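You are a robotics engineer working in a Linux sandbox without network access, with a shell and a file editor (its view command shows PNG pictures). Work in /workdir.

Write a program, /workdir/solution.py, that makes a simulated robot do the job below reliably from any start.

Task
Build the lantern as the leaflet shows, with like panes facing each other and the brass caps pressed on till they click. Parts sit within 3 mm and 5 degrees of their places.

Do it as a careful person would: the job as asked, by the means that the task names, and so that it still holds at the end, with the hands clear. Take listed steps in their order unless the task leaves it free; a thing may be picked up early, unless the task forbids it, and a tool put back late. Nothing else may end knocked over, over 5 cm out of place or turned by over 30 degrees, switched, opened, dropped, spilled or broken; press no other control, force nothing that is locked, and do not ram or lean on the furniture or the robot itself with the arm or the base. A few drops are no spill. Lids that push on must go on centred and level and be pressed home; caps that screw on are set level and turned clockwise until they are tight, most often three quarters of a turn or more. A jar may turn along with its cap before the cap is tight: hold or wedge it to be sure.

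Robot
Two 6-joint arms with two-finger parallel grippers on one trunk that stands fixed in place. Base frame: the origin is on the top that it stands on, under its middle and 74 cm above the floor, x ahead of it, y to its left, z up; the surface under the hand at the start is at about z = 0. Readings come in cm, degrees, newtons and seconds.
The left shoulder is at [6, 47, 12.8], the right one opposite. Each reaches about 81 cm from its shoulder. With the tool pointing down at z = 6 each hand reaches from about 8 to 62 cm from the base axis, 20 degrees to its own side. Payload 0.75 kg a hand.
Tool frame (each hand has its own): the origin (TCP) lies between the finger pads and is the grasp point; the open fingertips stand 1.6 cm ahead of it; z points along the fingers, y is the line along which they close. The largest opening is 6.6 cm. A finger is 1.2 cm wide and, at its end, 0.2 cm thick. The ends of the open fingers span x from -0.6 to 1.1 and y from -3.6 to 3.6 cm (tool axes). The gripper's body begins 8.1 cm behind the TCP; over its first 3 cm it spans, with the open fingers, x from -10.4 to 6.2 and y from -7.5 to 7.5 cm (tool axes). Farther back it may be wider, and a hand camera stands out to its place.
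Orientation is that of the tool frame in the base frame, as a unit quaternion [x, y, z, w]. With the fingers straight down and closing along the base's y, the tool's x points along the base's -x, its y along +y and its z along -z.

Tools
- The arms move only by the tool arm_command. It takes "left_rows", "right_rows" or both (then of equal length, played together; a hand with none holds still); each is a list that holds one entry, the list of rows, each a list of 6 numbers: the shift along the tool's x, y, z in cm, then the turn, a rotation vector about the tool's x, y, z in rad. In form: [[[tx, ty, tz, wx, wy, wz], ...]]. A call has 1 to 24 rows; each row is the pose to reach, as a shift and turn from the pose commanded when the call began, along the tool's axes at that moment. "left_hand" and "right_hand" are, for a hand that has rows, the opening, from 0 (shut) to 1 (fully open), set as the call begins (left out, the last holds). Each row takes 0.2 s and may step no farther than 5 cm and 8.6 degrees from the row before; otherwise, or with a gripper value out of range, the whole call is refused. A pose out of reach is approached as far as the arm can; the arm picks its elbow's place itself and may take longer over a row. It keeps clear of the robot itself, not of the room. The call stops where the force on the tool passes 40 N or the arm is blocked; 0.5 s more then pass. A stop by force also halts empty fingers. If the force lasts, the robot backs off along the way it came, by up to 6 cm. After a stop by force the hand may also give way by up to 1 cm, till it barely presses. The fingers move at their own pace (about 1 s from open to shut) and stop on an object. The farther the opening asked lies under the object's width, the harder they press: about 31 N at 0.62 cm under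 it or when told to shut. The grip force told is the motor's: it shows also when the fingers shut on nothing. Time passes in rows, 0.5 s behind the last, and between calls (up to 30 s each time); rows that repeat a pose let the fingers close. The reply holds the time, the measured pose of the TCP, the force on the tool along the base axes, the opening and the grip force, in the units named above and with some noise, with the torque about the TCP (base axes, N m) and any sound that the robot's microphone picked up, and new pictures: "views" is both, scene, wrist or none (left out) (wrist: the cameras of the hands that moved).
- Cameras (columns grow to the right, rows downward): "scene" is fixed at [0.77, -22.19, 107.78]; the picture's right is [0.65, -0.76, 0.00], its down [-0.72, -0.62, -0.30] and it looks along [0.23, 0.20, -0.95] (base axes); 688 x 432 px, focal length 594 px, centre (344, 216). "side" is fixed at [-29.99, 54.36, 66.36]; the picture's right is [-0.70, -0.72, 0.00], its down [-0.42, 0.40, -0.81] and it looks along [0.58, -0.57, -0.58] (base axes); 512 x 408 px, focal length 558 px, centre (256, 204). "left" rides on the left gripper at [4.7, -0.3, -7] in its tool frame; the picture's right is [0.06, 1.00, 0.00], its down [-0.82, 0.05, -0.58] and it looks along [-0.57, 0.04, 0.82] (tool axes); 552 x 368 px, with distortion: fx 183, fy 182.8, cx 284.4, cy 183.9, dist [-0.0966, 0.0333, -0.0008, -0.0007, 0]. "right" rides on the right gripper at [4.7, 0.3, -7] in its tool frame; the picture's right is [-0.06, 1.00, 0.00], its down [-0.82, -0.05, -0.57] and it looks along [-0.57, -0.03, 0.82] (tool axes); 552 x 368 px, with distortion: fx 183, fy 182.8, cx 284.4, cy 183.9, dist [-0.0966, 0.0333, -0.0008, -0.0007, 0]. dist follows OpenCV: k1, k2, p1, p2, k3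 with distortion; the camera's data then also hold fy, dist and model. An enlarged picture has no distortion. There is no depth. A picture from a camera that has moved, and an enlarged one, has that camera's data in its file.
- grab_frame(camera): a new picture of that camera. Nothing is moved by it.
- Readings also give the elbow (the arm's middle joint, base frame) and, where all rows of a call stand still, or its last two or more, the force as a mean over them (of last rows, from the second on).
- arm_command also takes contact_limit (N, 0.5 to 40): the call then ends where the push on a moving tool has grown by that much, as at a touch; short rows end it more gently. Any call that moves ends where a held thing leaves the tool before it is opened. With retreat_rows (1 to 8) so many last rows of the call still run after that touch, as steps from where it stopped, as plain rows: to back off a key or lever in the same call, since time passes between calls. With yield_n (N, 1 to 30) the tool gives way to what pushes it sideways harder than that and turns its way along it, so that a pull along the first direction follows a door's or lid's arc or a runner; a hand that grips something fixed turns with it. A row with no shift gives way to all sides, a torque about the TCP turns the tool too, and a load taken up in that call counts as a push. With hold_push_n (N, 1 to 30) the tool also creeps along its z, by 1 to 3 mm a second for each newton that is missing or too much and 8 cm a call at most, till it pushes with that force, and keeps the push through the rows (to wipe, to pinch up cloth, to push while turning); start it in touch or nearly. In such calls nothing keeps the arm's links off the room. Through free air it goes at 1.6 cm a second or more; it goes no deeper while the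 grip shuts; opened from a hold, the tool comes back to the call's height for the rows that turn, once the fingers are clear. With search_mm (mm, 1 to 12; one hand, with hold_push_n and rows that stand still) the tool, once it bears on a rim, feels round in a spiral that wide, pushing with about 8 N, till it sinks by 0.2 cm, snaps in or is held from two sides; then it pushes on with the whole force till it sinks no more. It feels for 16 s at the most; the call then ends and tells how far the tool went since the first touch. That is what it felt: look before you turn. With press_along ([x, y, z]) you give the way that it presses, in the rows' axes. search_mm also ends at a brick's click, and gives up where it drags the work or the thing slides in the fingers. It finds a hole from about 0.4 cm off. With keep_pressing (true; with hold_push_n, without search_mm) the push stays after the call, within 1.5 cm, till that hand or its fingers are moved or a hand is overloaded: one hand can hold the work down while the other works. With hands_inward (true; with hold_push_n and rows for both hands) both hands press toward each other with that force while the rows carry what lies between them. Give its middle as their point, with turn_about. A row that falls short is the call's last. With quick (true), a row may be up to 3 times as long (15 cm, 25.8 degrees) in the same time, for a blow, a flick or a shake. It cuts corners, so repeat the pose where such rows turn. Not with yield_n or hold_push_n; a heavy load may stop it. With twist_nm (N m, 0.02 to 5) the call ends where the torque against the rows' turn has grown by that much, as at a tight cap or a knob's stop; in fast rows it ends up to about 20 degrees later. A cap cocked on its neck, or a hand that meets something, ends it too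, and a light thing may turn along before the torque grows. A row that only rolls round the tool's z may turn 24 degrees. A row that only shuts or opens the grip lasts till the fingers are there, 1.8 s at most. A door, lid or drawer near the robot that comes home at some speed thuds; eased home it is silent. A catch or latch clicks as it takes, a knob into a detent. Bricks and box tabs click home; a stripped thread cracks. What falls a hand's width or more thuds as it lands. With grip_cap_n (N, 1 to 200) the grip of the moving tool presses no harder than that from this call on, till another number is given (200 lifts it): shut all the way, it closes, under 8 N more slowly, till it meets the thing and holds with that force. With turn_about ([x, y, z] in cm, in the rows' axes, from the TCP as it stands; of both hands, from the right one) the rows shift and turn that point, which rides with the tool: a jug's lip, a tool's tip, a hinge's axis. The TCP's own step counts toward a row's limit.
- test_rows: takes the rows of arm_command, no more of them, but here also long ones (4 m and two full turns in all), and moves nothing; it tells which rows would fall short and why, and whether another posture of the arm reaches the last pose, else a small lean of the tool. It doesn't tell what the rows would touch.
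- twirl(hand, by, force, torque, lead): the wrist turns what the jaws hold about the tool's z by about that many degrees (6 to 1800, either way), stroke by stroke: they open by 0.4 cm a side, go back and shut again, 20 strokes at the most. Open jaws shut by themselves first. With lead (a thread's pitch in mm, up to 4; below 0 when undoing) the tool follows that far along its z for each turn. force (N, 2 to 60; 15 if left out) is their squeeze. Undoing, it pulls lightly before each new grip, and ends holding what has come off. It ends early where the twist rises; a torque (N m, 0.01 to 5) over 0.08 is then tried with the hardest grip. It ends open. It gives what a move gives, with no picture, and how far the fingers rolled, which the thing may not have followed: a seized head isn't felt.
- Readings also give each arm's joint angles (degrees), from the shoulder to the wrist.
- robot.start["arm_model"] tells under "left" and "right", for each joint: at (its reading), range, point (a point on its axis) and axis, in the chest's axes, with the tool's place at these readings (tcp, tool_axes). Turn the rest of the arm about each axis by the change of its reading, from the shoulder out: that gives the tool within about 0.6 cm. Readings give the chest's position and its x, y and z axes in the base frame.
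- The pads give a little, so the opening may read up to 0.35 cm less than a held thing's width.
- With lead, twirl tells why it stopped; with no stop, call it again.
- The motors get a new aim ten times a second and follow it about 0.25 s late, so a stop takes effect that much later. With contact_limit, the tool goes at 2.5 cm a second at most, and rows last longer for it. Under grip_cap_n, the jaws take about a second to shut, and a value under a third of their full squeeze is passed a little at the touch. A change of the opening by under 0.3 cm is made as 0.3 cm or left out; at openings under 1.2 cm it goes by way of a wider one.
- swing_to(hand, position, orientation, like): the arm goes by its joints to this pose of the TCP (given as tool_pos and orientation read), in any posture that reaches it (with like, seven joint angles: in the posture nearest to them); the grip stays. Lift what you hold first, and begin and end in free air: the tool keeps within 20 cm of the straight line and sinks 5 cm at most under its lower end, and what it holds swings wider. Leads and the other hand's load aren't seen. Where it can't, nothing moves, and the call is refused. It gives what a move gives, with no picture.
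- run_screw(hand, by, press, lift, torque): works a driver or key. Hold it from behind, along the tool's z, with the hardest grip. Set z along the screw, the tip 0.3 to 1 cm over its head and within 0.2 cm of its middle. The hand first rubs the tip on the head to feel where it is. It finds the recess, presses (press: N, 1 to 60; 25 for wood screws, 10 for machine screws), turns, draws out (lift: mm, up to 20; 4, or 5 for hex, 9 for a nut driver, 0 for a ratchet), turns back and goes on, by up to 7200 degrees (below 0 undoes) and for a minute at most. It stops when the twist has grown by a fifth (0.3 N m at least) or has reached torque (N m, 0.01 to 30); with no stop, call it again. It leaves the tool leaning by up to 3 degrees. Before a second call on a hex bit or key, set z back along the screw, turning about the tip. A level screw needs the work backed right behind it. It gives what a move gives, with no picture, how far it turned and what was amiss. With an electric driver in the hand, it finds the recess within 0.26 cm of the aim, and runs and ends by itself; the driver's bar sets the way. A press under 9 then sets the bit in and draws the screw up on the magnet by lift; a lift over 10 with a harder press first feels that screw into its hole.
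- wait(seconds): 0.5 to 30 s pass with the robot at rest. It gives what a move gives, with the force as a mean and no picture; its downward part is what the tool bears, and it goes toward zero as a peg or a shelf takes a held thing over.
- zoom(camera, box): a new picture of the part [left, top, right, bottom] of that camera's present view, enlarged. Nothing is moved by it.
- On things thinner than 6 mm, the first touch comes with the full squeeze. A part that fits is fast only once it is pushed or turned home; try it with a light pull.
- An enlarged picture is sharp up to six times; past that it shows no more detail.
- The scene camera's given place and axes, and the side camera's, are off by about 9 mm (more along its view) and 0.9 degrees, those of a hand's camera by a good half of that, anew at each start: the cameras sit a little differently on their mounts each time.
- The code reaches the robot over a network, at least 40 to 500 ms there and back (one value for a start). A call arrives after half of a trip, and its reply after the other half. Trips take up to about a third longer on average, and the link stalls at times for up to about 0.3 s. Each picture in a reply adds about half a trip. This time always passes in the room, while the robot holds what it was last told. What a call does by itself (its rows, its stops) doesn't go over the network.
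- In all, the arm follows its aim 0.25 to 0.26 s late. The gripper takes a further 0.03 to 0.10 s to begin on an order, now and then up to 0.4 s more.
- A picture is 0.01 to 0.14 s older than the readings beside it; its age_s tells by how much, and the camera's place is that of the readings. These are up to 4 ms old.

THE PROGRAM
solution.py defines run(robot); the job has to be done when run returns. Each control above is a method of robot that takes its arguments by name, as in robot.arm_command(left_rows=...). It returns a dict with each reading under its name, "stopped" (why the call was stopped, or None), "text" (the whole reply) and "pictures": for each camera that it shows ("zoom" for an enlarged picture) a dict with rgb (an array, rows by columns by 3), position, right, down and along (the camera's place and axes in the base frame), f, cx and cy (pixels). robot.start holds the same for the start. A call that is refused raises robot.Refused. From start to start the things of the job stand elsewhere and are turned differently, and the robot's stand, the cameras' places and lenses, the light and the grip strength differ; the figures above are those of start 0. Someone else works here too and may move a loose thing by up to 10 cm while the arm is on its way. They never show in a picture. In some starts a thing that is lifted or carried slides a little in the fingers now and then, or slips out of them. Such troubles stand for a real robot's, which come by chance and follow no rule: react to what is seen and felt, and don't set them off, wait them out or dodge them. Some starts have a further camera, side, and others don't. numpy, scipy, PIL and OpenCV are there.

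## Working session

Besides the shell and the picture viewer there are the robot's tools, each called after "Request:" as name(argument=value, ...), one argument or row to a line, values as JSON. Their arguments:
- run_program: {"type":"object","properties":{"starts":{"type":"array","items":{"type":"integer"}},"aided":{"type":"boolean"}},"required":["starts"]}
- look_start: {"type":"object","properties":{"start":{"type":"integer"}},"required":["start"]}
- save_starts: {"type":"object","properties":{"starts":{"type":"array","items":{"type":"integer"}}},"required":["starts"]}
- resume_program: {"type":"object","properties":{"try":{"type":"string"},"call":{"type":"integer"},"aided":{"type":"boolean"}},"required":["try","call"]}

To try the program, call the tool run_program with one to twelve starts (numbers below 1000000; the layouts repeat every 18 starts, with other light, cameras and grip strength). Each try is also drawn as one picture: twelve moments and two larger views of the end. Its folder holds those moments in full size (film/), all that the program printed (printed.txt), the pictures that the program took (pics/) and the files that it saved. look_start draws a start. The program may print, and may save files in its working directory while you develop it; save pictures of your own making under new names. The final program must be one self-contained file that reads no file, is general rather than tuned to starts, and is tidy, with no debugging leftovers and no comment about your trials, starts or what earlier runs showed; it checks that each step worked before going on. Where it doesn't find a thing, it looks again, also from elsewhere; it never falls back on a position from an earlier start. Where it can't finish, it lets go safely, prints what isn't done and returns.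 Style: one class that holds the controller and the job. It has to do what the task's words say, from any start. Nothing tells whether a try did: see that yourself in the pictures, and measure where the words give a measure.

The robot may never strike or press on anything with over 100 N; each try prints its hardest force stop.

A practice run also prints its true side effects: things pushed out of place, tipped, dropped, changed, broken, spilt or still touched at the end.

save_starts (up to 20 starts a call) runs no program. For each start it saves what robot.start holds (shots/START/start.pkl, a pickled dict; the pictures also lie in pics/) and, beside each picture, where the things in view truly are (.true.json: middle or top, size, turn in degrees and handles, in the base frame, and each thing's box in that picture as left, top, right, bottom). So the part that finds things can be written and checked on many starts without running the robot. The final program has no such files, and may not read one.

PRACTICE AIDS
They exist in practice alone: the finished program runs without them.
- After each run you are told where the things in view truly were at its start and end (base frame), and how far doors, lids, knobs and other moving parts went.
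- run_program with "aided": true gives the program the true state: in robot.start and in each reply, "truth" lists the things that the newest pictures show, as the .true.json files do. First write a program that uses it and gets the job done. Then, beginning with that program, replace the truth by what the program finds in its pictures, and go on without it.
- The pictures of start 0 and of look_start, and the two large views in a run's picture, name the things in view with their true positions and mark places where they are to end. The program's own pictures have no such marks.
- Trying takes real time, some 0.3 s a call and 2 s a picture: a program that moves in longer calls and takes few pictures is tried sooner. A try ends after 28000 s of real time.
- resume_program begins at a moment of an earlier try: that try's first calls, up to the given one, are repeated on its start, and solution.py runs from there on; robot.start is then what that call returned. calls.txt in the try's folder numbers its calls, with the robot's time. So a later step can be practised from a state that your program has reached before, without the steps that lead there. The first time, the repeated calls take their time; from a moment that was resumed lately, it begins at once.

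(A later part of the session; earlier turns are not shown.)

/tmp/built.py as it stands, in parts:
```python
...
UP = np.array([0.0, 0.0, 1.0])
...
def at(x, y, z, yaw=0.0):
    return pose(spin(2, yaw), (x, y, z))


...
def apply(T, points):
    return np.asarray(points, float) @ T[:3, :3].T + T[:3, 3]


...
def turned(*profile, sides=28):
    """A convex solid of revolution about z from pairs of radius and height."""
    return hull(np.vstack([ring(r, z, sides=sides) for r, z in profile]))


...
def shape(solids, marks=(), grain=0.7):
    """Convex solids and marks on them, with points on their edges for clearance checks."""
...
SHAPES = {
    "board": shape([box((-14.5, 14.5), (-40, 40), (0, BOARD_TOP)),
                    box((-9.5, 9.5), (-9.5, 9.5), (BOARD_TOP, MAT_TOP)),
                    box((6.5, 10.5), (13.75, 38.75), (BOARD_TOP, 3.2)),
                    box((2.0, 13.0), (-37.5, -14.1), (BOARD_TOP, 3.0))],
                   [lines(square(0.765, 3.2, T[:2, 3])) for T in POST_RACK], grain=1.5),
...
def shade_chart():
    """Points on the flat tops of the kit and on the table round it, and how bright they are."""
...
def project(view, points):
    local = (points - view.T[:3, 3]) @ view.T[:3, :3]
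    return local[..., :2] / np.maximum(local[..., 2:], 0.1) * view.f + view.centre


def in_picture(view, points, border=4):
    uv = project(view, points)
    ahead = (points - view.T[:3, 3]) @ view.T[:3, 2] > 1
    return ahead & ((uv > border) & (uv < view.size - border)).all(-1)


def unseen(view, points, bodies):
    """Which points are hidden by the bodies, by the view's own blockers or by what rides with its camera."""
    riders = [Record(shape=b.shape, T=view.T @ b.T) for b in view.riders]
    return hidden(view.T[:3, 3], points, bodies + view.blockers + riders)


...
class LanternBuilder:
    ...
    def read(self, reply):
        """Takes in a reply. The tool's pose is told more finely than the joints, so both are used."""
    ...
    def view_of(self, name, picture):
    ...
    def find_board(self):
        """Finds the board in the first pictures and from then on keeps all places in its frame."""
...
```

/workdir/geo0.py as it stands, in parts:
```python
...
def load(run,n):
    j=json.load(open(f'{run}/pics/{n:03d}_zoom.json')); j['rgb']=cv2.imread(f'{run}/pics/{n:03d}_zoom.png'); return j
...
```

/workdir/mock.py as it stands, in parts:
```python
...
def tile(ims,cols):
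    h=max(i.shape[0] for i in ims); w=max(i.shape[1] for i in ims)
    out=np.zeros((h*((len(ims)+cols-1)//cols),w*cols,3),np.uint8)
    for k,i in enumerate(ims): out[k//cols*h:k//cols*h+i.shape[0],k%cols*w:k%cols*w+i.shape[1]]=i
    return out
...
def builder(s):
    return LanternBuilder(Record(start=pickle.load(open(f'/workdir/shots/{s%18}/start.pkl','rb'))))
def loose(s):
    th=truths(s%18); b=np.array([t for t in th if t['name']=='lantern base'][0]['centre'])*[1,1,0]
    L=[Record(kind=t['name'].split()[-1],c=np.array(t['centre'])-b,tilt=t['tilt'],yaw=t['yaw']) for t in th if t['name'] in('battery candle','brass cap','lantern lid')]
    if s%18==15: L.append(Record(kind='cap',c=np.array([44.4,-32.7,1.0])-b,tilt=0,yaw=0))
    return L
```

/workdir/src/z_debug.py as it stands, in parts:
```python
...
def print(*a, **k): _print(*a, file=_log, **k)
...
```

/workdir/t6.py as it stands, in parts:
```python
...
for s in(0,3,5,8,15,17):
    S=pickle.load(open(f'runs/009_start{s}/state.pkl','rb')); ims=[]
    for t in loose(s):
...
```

```bash
cd /workdir; cat runs/013_start0/log.txt | grep -v "<settle"
```

```text
  !! t=836 None ['heard: snap']
start [ 4.88  4.95 18.16] [ 1.8  4.4 -0.2] 2.98 [[28.5, -2.9, 15.4], [23.4, 2.0, 17.2], [33.5, 2.1, 17.2]]
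shut [ 4.86  4.89 18.15] [-1.1 -2.6 -0.1] 1.67 [[28.5, -2.9, 15.4], [23.4, 2.0, 17.2], [33.5, 2.1, 17.2]]
pull.5 [ 4.9   4.91 18.26] [ -9.8 -18.7  -2.6] 1.67 [[28.5, -2.9, 15.5], [23.4, 2.0, 17.2], [33.6, 2.1, 17.3]]
pull1 [ 4.88  4.9  19.23] [-3.8 -5.6 -9.6] 1.67 [[28.5, -2.9, 16.1], [23.4, 2.0, 17.5], [33.5, 2.1, 18.3]]
open [ 4.87  4.89 18.19] [10.  15.8  3. ] 2.98 [[28.6, -2.9, 15.4], [23.5, 2.0, 17.2], [33.5, 2.1, 17.2]]
over [-5.07  5.05 20.27] [ -7.8 -20.6  -9.5] 0.0 [[28.6, -2.9, 15.4], [23.5, 2.0, 17.2], [33.5, 2.1, 17.2]]
  !! t=862 None ['heard: snap']
F4 [-5.1   4.89 19.89] [ -4.3 -10.6  -4.8] 0.0 [[28.6, -3.0, 15.4], [23.5, 2.0, 17.2], [33.5, 2.1, 17.2]]
F8 [-5.11  4.88 19.89] [ -6.8 -17.9  -3. ] 0.0 [[28.6, -2.9, 15.4], [23.5, 2.0, 17.2], [33.5, 2.1, 17.2]]
F12 [-5.12  4.91 19.89] [ 3.   9.5 19.5] 0.0 [[28.6, -2.9, 15.4], [23.5, 2.0, 17.2], [33.5, 2.1, 17.2]]
F15 [-5.11  4.9  19.88] [ 3.3  7.9 20.7] 0.0 [[28.6, -2.9, 15.4], [23.5, 2.0, 17.2], [33.5, 2.1, 17.2]]
F18 [-5.14  4.87 19.88] [ 5.3 14.5 26.4] 0.0 [[28.6, -2.9, 15.4], [23.5, 2.0, 17.2], [33.5, 2.1, 17.2]]
F21 [-5.17  4.82 19.86] [-0.8 -0.2 21.2] 0.0 [[28.6, -3.0, 15.4], [23.5, 2.0, 17.2], [33.5, 2.1, 17.2]]
F24 [-5.16  4.84 19.85] [ 0.1 -0.9 25.2] 0.0 [[28.6, -2.9, 15.4], [23.5, 2.0, 17.2], [33.5, 2.1, 17.2]]
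  !! t=877 stopped in row 2 (right hand): the force on the tool passed its limit at 40 N (the readings are from after the stop); the commanded pose is now the measured one ['stops so far: 1, the hardest at 40 N', 'stopped in row 2 (right hand): the force on the tool passed its limit at 40 N (the readings are from after the stop); the commanded pose is now the measured one']
  !! t=878 None ['stops so far: 1, the hardest at 40 N']
F28 [-5.16  4.79 19.89] [-1.2 -6.2 -5.1] 0.0 [[28.5, -2.9, 15.4], [23.5, 2.0, 17.2], [33.5, 2.1, 17.2]]
  !! t=880 None ['stops so far: 1, the hardest at 40 N']
F0 [-5.14  4.81 20.  ] [-2.7 -8.4 -4.3] 0.0 [[28.5, -2.9, 15.4], [23.5, 2.0, 17.2], [33.5, 2.1, 17.2]]
  !! t=882 None ['stops so far: 1, the hardest at 40 N']
up [-5.21  4.72 22.77] [ -6.8 -21.1  -9.5] 0.0 [[28.5, -2.9, 15.4], [23.5, 2.0, 17.2], [33.5, 2.1, 17.2]]
```

View /workdir/runs/013_start0/m.png

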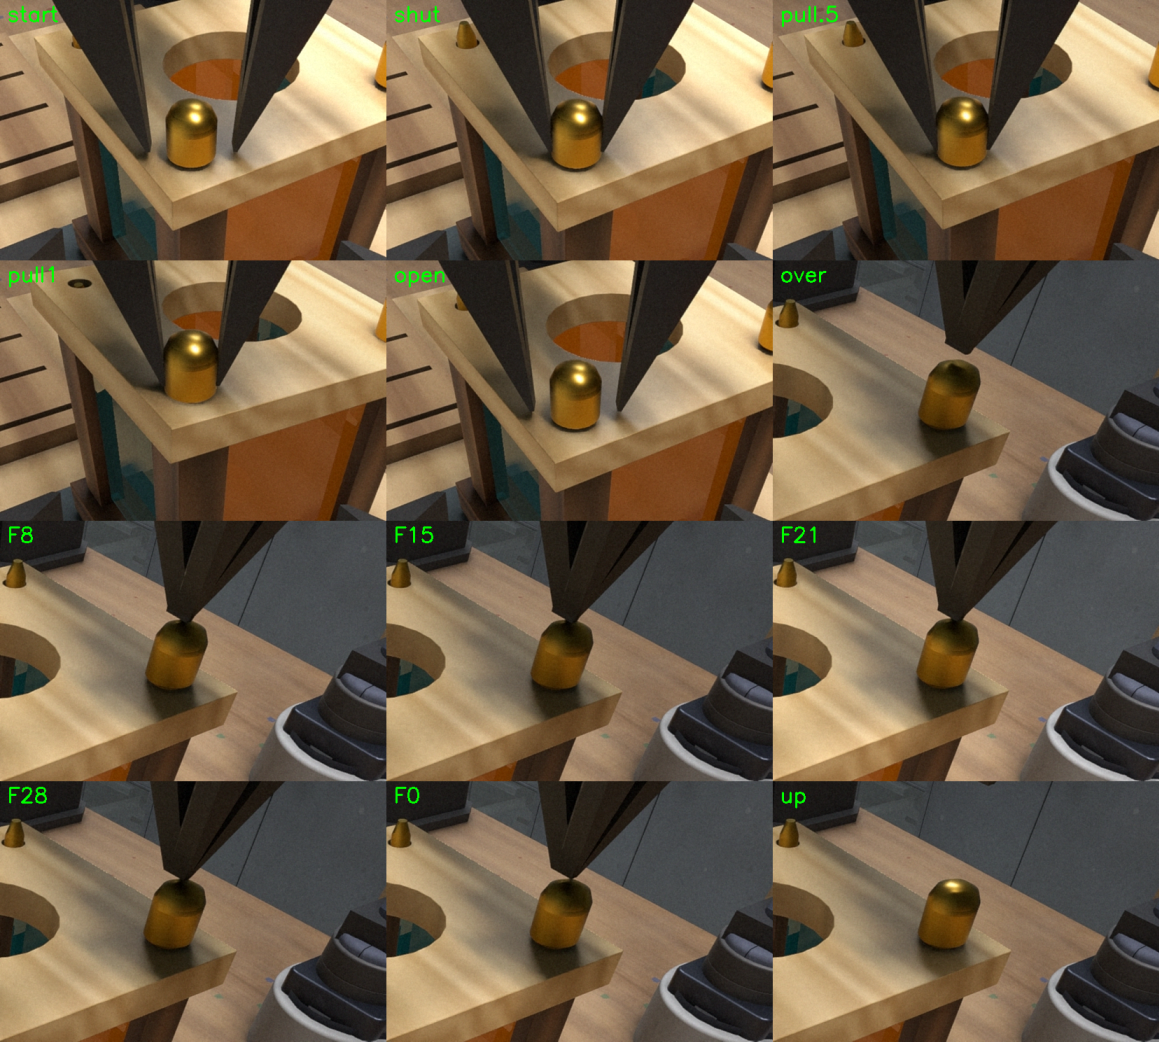

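```bash
cd /workdir; cat > t9.py <<'EOF'
exec(open('mock.py').read())
from collections import defaultdict
def feats(rgb):
    l=np.log(rgb.astype(np.float32)+6); return np.stack([l[...,1],l[...,0]-l[...,1],l[...,2]-l[...,1]],-1)
def sil(v,T,solid):
    m=np.zeros(v.rgb.shape[:2],np.uint8); P=apply(T,solid.edges[:,:3])
    if not in_picture(v,P).all(): return m>0
    cv2.fillConvexPoly(m,cv2.convexHull(project(v,P).astype(np.int32)),1); return cv2.erode(m,np.ones((3,3)))>0
S=defaultdict(list)
for s in(0,3,5,8,15,17):
    st=pickle.load(open(f'runs/009_start{s}/state.pkl','rb')); B=[b for b in st['bodies']]
    P,sh=shade_chart(); ref=defaultdict(list)
    for v in st['views']:
        v.riders=[]; F=feats(v.rgb)
        ok=in_picture(v,P)&~unseen(v,P+.05*UP,B); uv=project(v,P).astype(int)
        k=ok&(sh==1)&(P[:,2]<2); ref[v.name]+=list(F[uv[k,1],uv[k,0]])
    ref={k:np.median(x,0) for k,x in ref.items()}; print(s,{k:x.round(2) for k,x in ref.items()})
    for v in st['views']:
        if v.match<.5: continue
        F=feats(v.rgb)-ref[v.name]; ok=in_picture(v,P)&~unseen(v,P+.05*UP,B); uv=project(v,P).astype(int)
        for n,k in(('board',(sh==1)&(P[:,2]<2)),('table',P[:,2]==0),('mat',P[:,2]==1.6),('base',P[:,2]==4.2),('rack',(P[:,2]==3)|(P[:,2]==3.2))): S[n]+=list(F[uv[ok&k,1],uv[ok&k,0]])
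        for t in loose(s):
            if t.tilt>5 or unseen(v,t.c[None]+UP,B)[0]: continue
            T=at(*t.c)@at(0,0,-{'cap':1,'candle':2.95,'lid':2.1}[t.kind])
            for n,so in {'cap':[('cap',SHAPES['cap'].solids[0])],'candle':[('candle',turned((2,0),(2,4)))],'lid':[('disc',turned((3.5,1),(3.5,1.4))),('knob',SHAPES['lid'].solids[2])]}[t.kind]:
                x=F[sil(v,T,so)]; S[n]+=list(x[np.random.permutation(len(x))[:60]])
        for i,b in enumerate(B):
            if b.kind in('pane','post'):
                Q=apply(b.T,np.random.uniform(-1,1,(40,3))*((3,0,3) if b.kind=='pane' else (.6,.6,3))+(0,0,6.5)); k=in_picture(v,Q)&~unseen(v,Q,[o for o in B if o is not b]); u=project(v,Q[k]).astype(int)
                S[b.kind+str(i%2 if b.kind=='pane' else '')]+=list(F[u[:,1],u[:,0]])
im=np.full((600,1300,3),255,np.uint8); cols=[(0,200,255),(0,90,160),(120,120,0),(0,0,90),(90,0,90),(0,200,0),(255,0,0),(0,0,0),(0,0,255),(150,150,150),(0,120,255),(255,200,0)]
for j,((n,x),c) in enumerate(zip(S.items(),cols)):
    x=np.array(x); print(n,len(x),np.percentile(x,[10,50,90],axis=0).T.round(2).tolist()); x=x[np.random.permutation(len(x))[:1500]]
    for l,a,b in x: cv2.circle(im,(int(350+a*250),int(250-b*200)),1,c); cv2.circle(im,(int(1150+l*180),int(250-b*200)),1,c)
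    cv2.putText(im,n,(5,20+20*j),0,.6,c,2)
cv2.imwrite('v/a.png',im)
EOF
python3 t9.py
```

```text
0 {'left': array([ 5.24,  0.16, -0.25], dtype=float32), 'right': array([ 5.21,  0.16, -0.25], dtype=float32), 'scene': array([ 5.23,  0.16, -0.27], dtype=float32)}
3 {'left': array([ 5.11,  0.16, -0.28], dtype=float32), 'right': array([ 5.2 ,  0.18, -0.3 ], dtype=float32), 'scene': array([ 5.18,  0.15, -0.29], dtype=float32)}
5 {'left': array([ 5.1 ,  0.17, -0.29], dtype=float32), 'right': array([ 5.15,  0.14, -0.27], dtype=float32), 'scene': array([ 5.17,  0.15, -0.27], dtype=float32)}
8 {'left': array([ 5.23,  0.18, -0.24], dtype=float32), 'right': array([ 5.18,  0.08, -0.2 ], dtype=float32), 'scene': array([ 5.27,  0.1 , -0.19], dtype=float32)}
15 {'left': array([ 5.16,  0.18, -0.28], dtype=float32), 'right': array([ 5.16,  0.18, -0.28], dtype=float32), 'scene': array([ 5.24,  0.17, -0.28], dtype=float32)}
17 {'left': array([ 5.15,  0.14, -0.22], dtype=float32), 'right': array([ 5.13,  0.15, -0.24], dtype=float32), 'scene': array([ 5.24,  0.17, -0.27], dtype=float32)}
board 18123 [[-0.31, 0.0, 0.14], [-0.02, 0.0, 0.02], [-0.04, 0.0, 0.03]]
table 8836 [[-0.68, -0.36, -0.15], [-0.01, 0.03, 0.07], [-0.02, 0.04, 0.12]]
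mat 2112 [[-0.7, -0.55, -0.42], [-0.26, -0.23, -0.09], [0.15, 0.28, 0.3]]
base 3798 [[-0.84, -0.46, -0.26], [0.02, 0.1, 0.17], [-0.03, 0.07, 0.16]]
rack 2279 [[-0.87, -0.54, -0.25], [0.0, 0.06, 0.15], [-0.11, -0.0, 0.08]]
candle 2100 [[-0.83, -0.03, 0.36], [-0.17, -0.09, 0.04], [-0.05, 0.16, 0.25]]
disc 1680 [[-1.11, -0.64, -0.33], [-0.01, 0.12, 0.4], [-0.57, 0.07, 0.19]]
knob 1583 [[-1.37, -0.5, -0.12], [0.17, 0.39, 0.53], [-1.17, -0.58, -0.02]]
cap 8865 [[-1.23, -0.74, -0.01], [-0.03, 0.17, 0.28], [-1.42, -0.74, -0.11]]
post 6111 [[-1.76, -1.22, -0.93], [0.11, 0.19, 0.27], [-0.2, -0.11, 0.02]]
pane1 3550 [[-1.09, -0.9, -0.53], [0.29, 0.43, 0.5], [-1.29, -0.77, -0.27]]
pane0 2701 [[-1.0, -0.85, -0.5], [-1.37, -0.74, -0.24], [0.13, 0.24, 0.29]]
```

View /workdir/v/a.png

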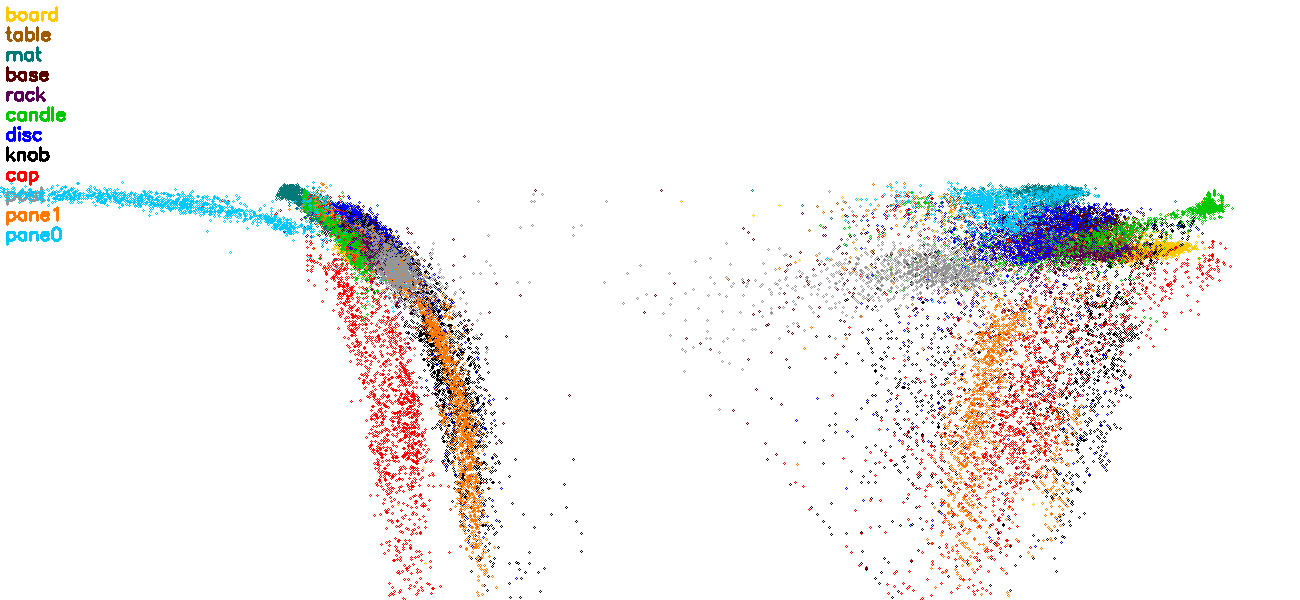

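```bash
cd /workdir; ls runs/010_start0/film; cat > t10.py <<'EOF'
exec(open('mock.py').read())
me=builder(0); me.find_board()
f=sorted(glob.glob('runs/010_start0/film/*'))
im=cv2.imread([x for x in f if '860' in x][0]); print(im.shape)
v=me.view_of('scene',me.lenses['scene'])
def ortho(x0,x1,y0,y1,z,s=22):
    X,Y=np.meshgrid(np.arange(x1,x0,-1/s),np.arange(y1,y0,-1/s),indexing='ij')
    uv=(project(v,np.stack([X,Y,X*0+z],-1))*im.shape[1]/688-.5).astype(np.float32)
    o=cv2.remap(im,uv[...,0],uv[...,1],cv2.INTER_CUBIC)
    for x in range(x0,x1,2): cv2.putText(o,str(x),(0,int((x1-x)*s)+4),0,.4,(0,255,0)); o[min(int((x1-x)*s),len(o)-1),::8]=(0,255,0)
    for y in range(y0,y1,2): cv2.putText(o,str(y),(int((y1-y)*s)-8,10),0,.4,(0,255,0)); o[::8,min(int((y1-y)*s),o.shape[1]-1)]=(0,255,0)
    return o
cv2.imwrite('v/a.png',tile([ortho(-14,4,16,40,2.3),ortho(-2,16,-40,-12,3.0)],2))
EOF
python3 t10.py
```

```text
00_0s.png
01_43s.png
02_77s.png
03_116s.png
04_169s.png
05_246s.png
06_308s.png
07_428s.png
08_592s.png
09_774s.png
10_860s.png
11_965s.png
(400, 640, 3)
```

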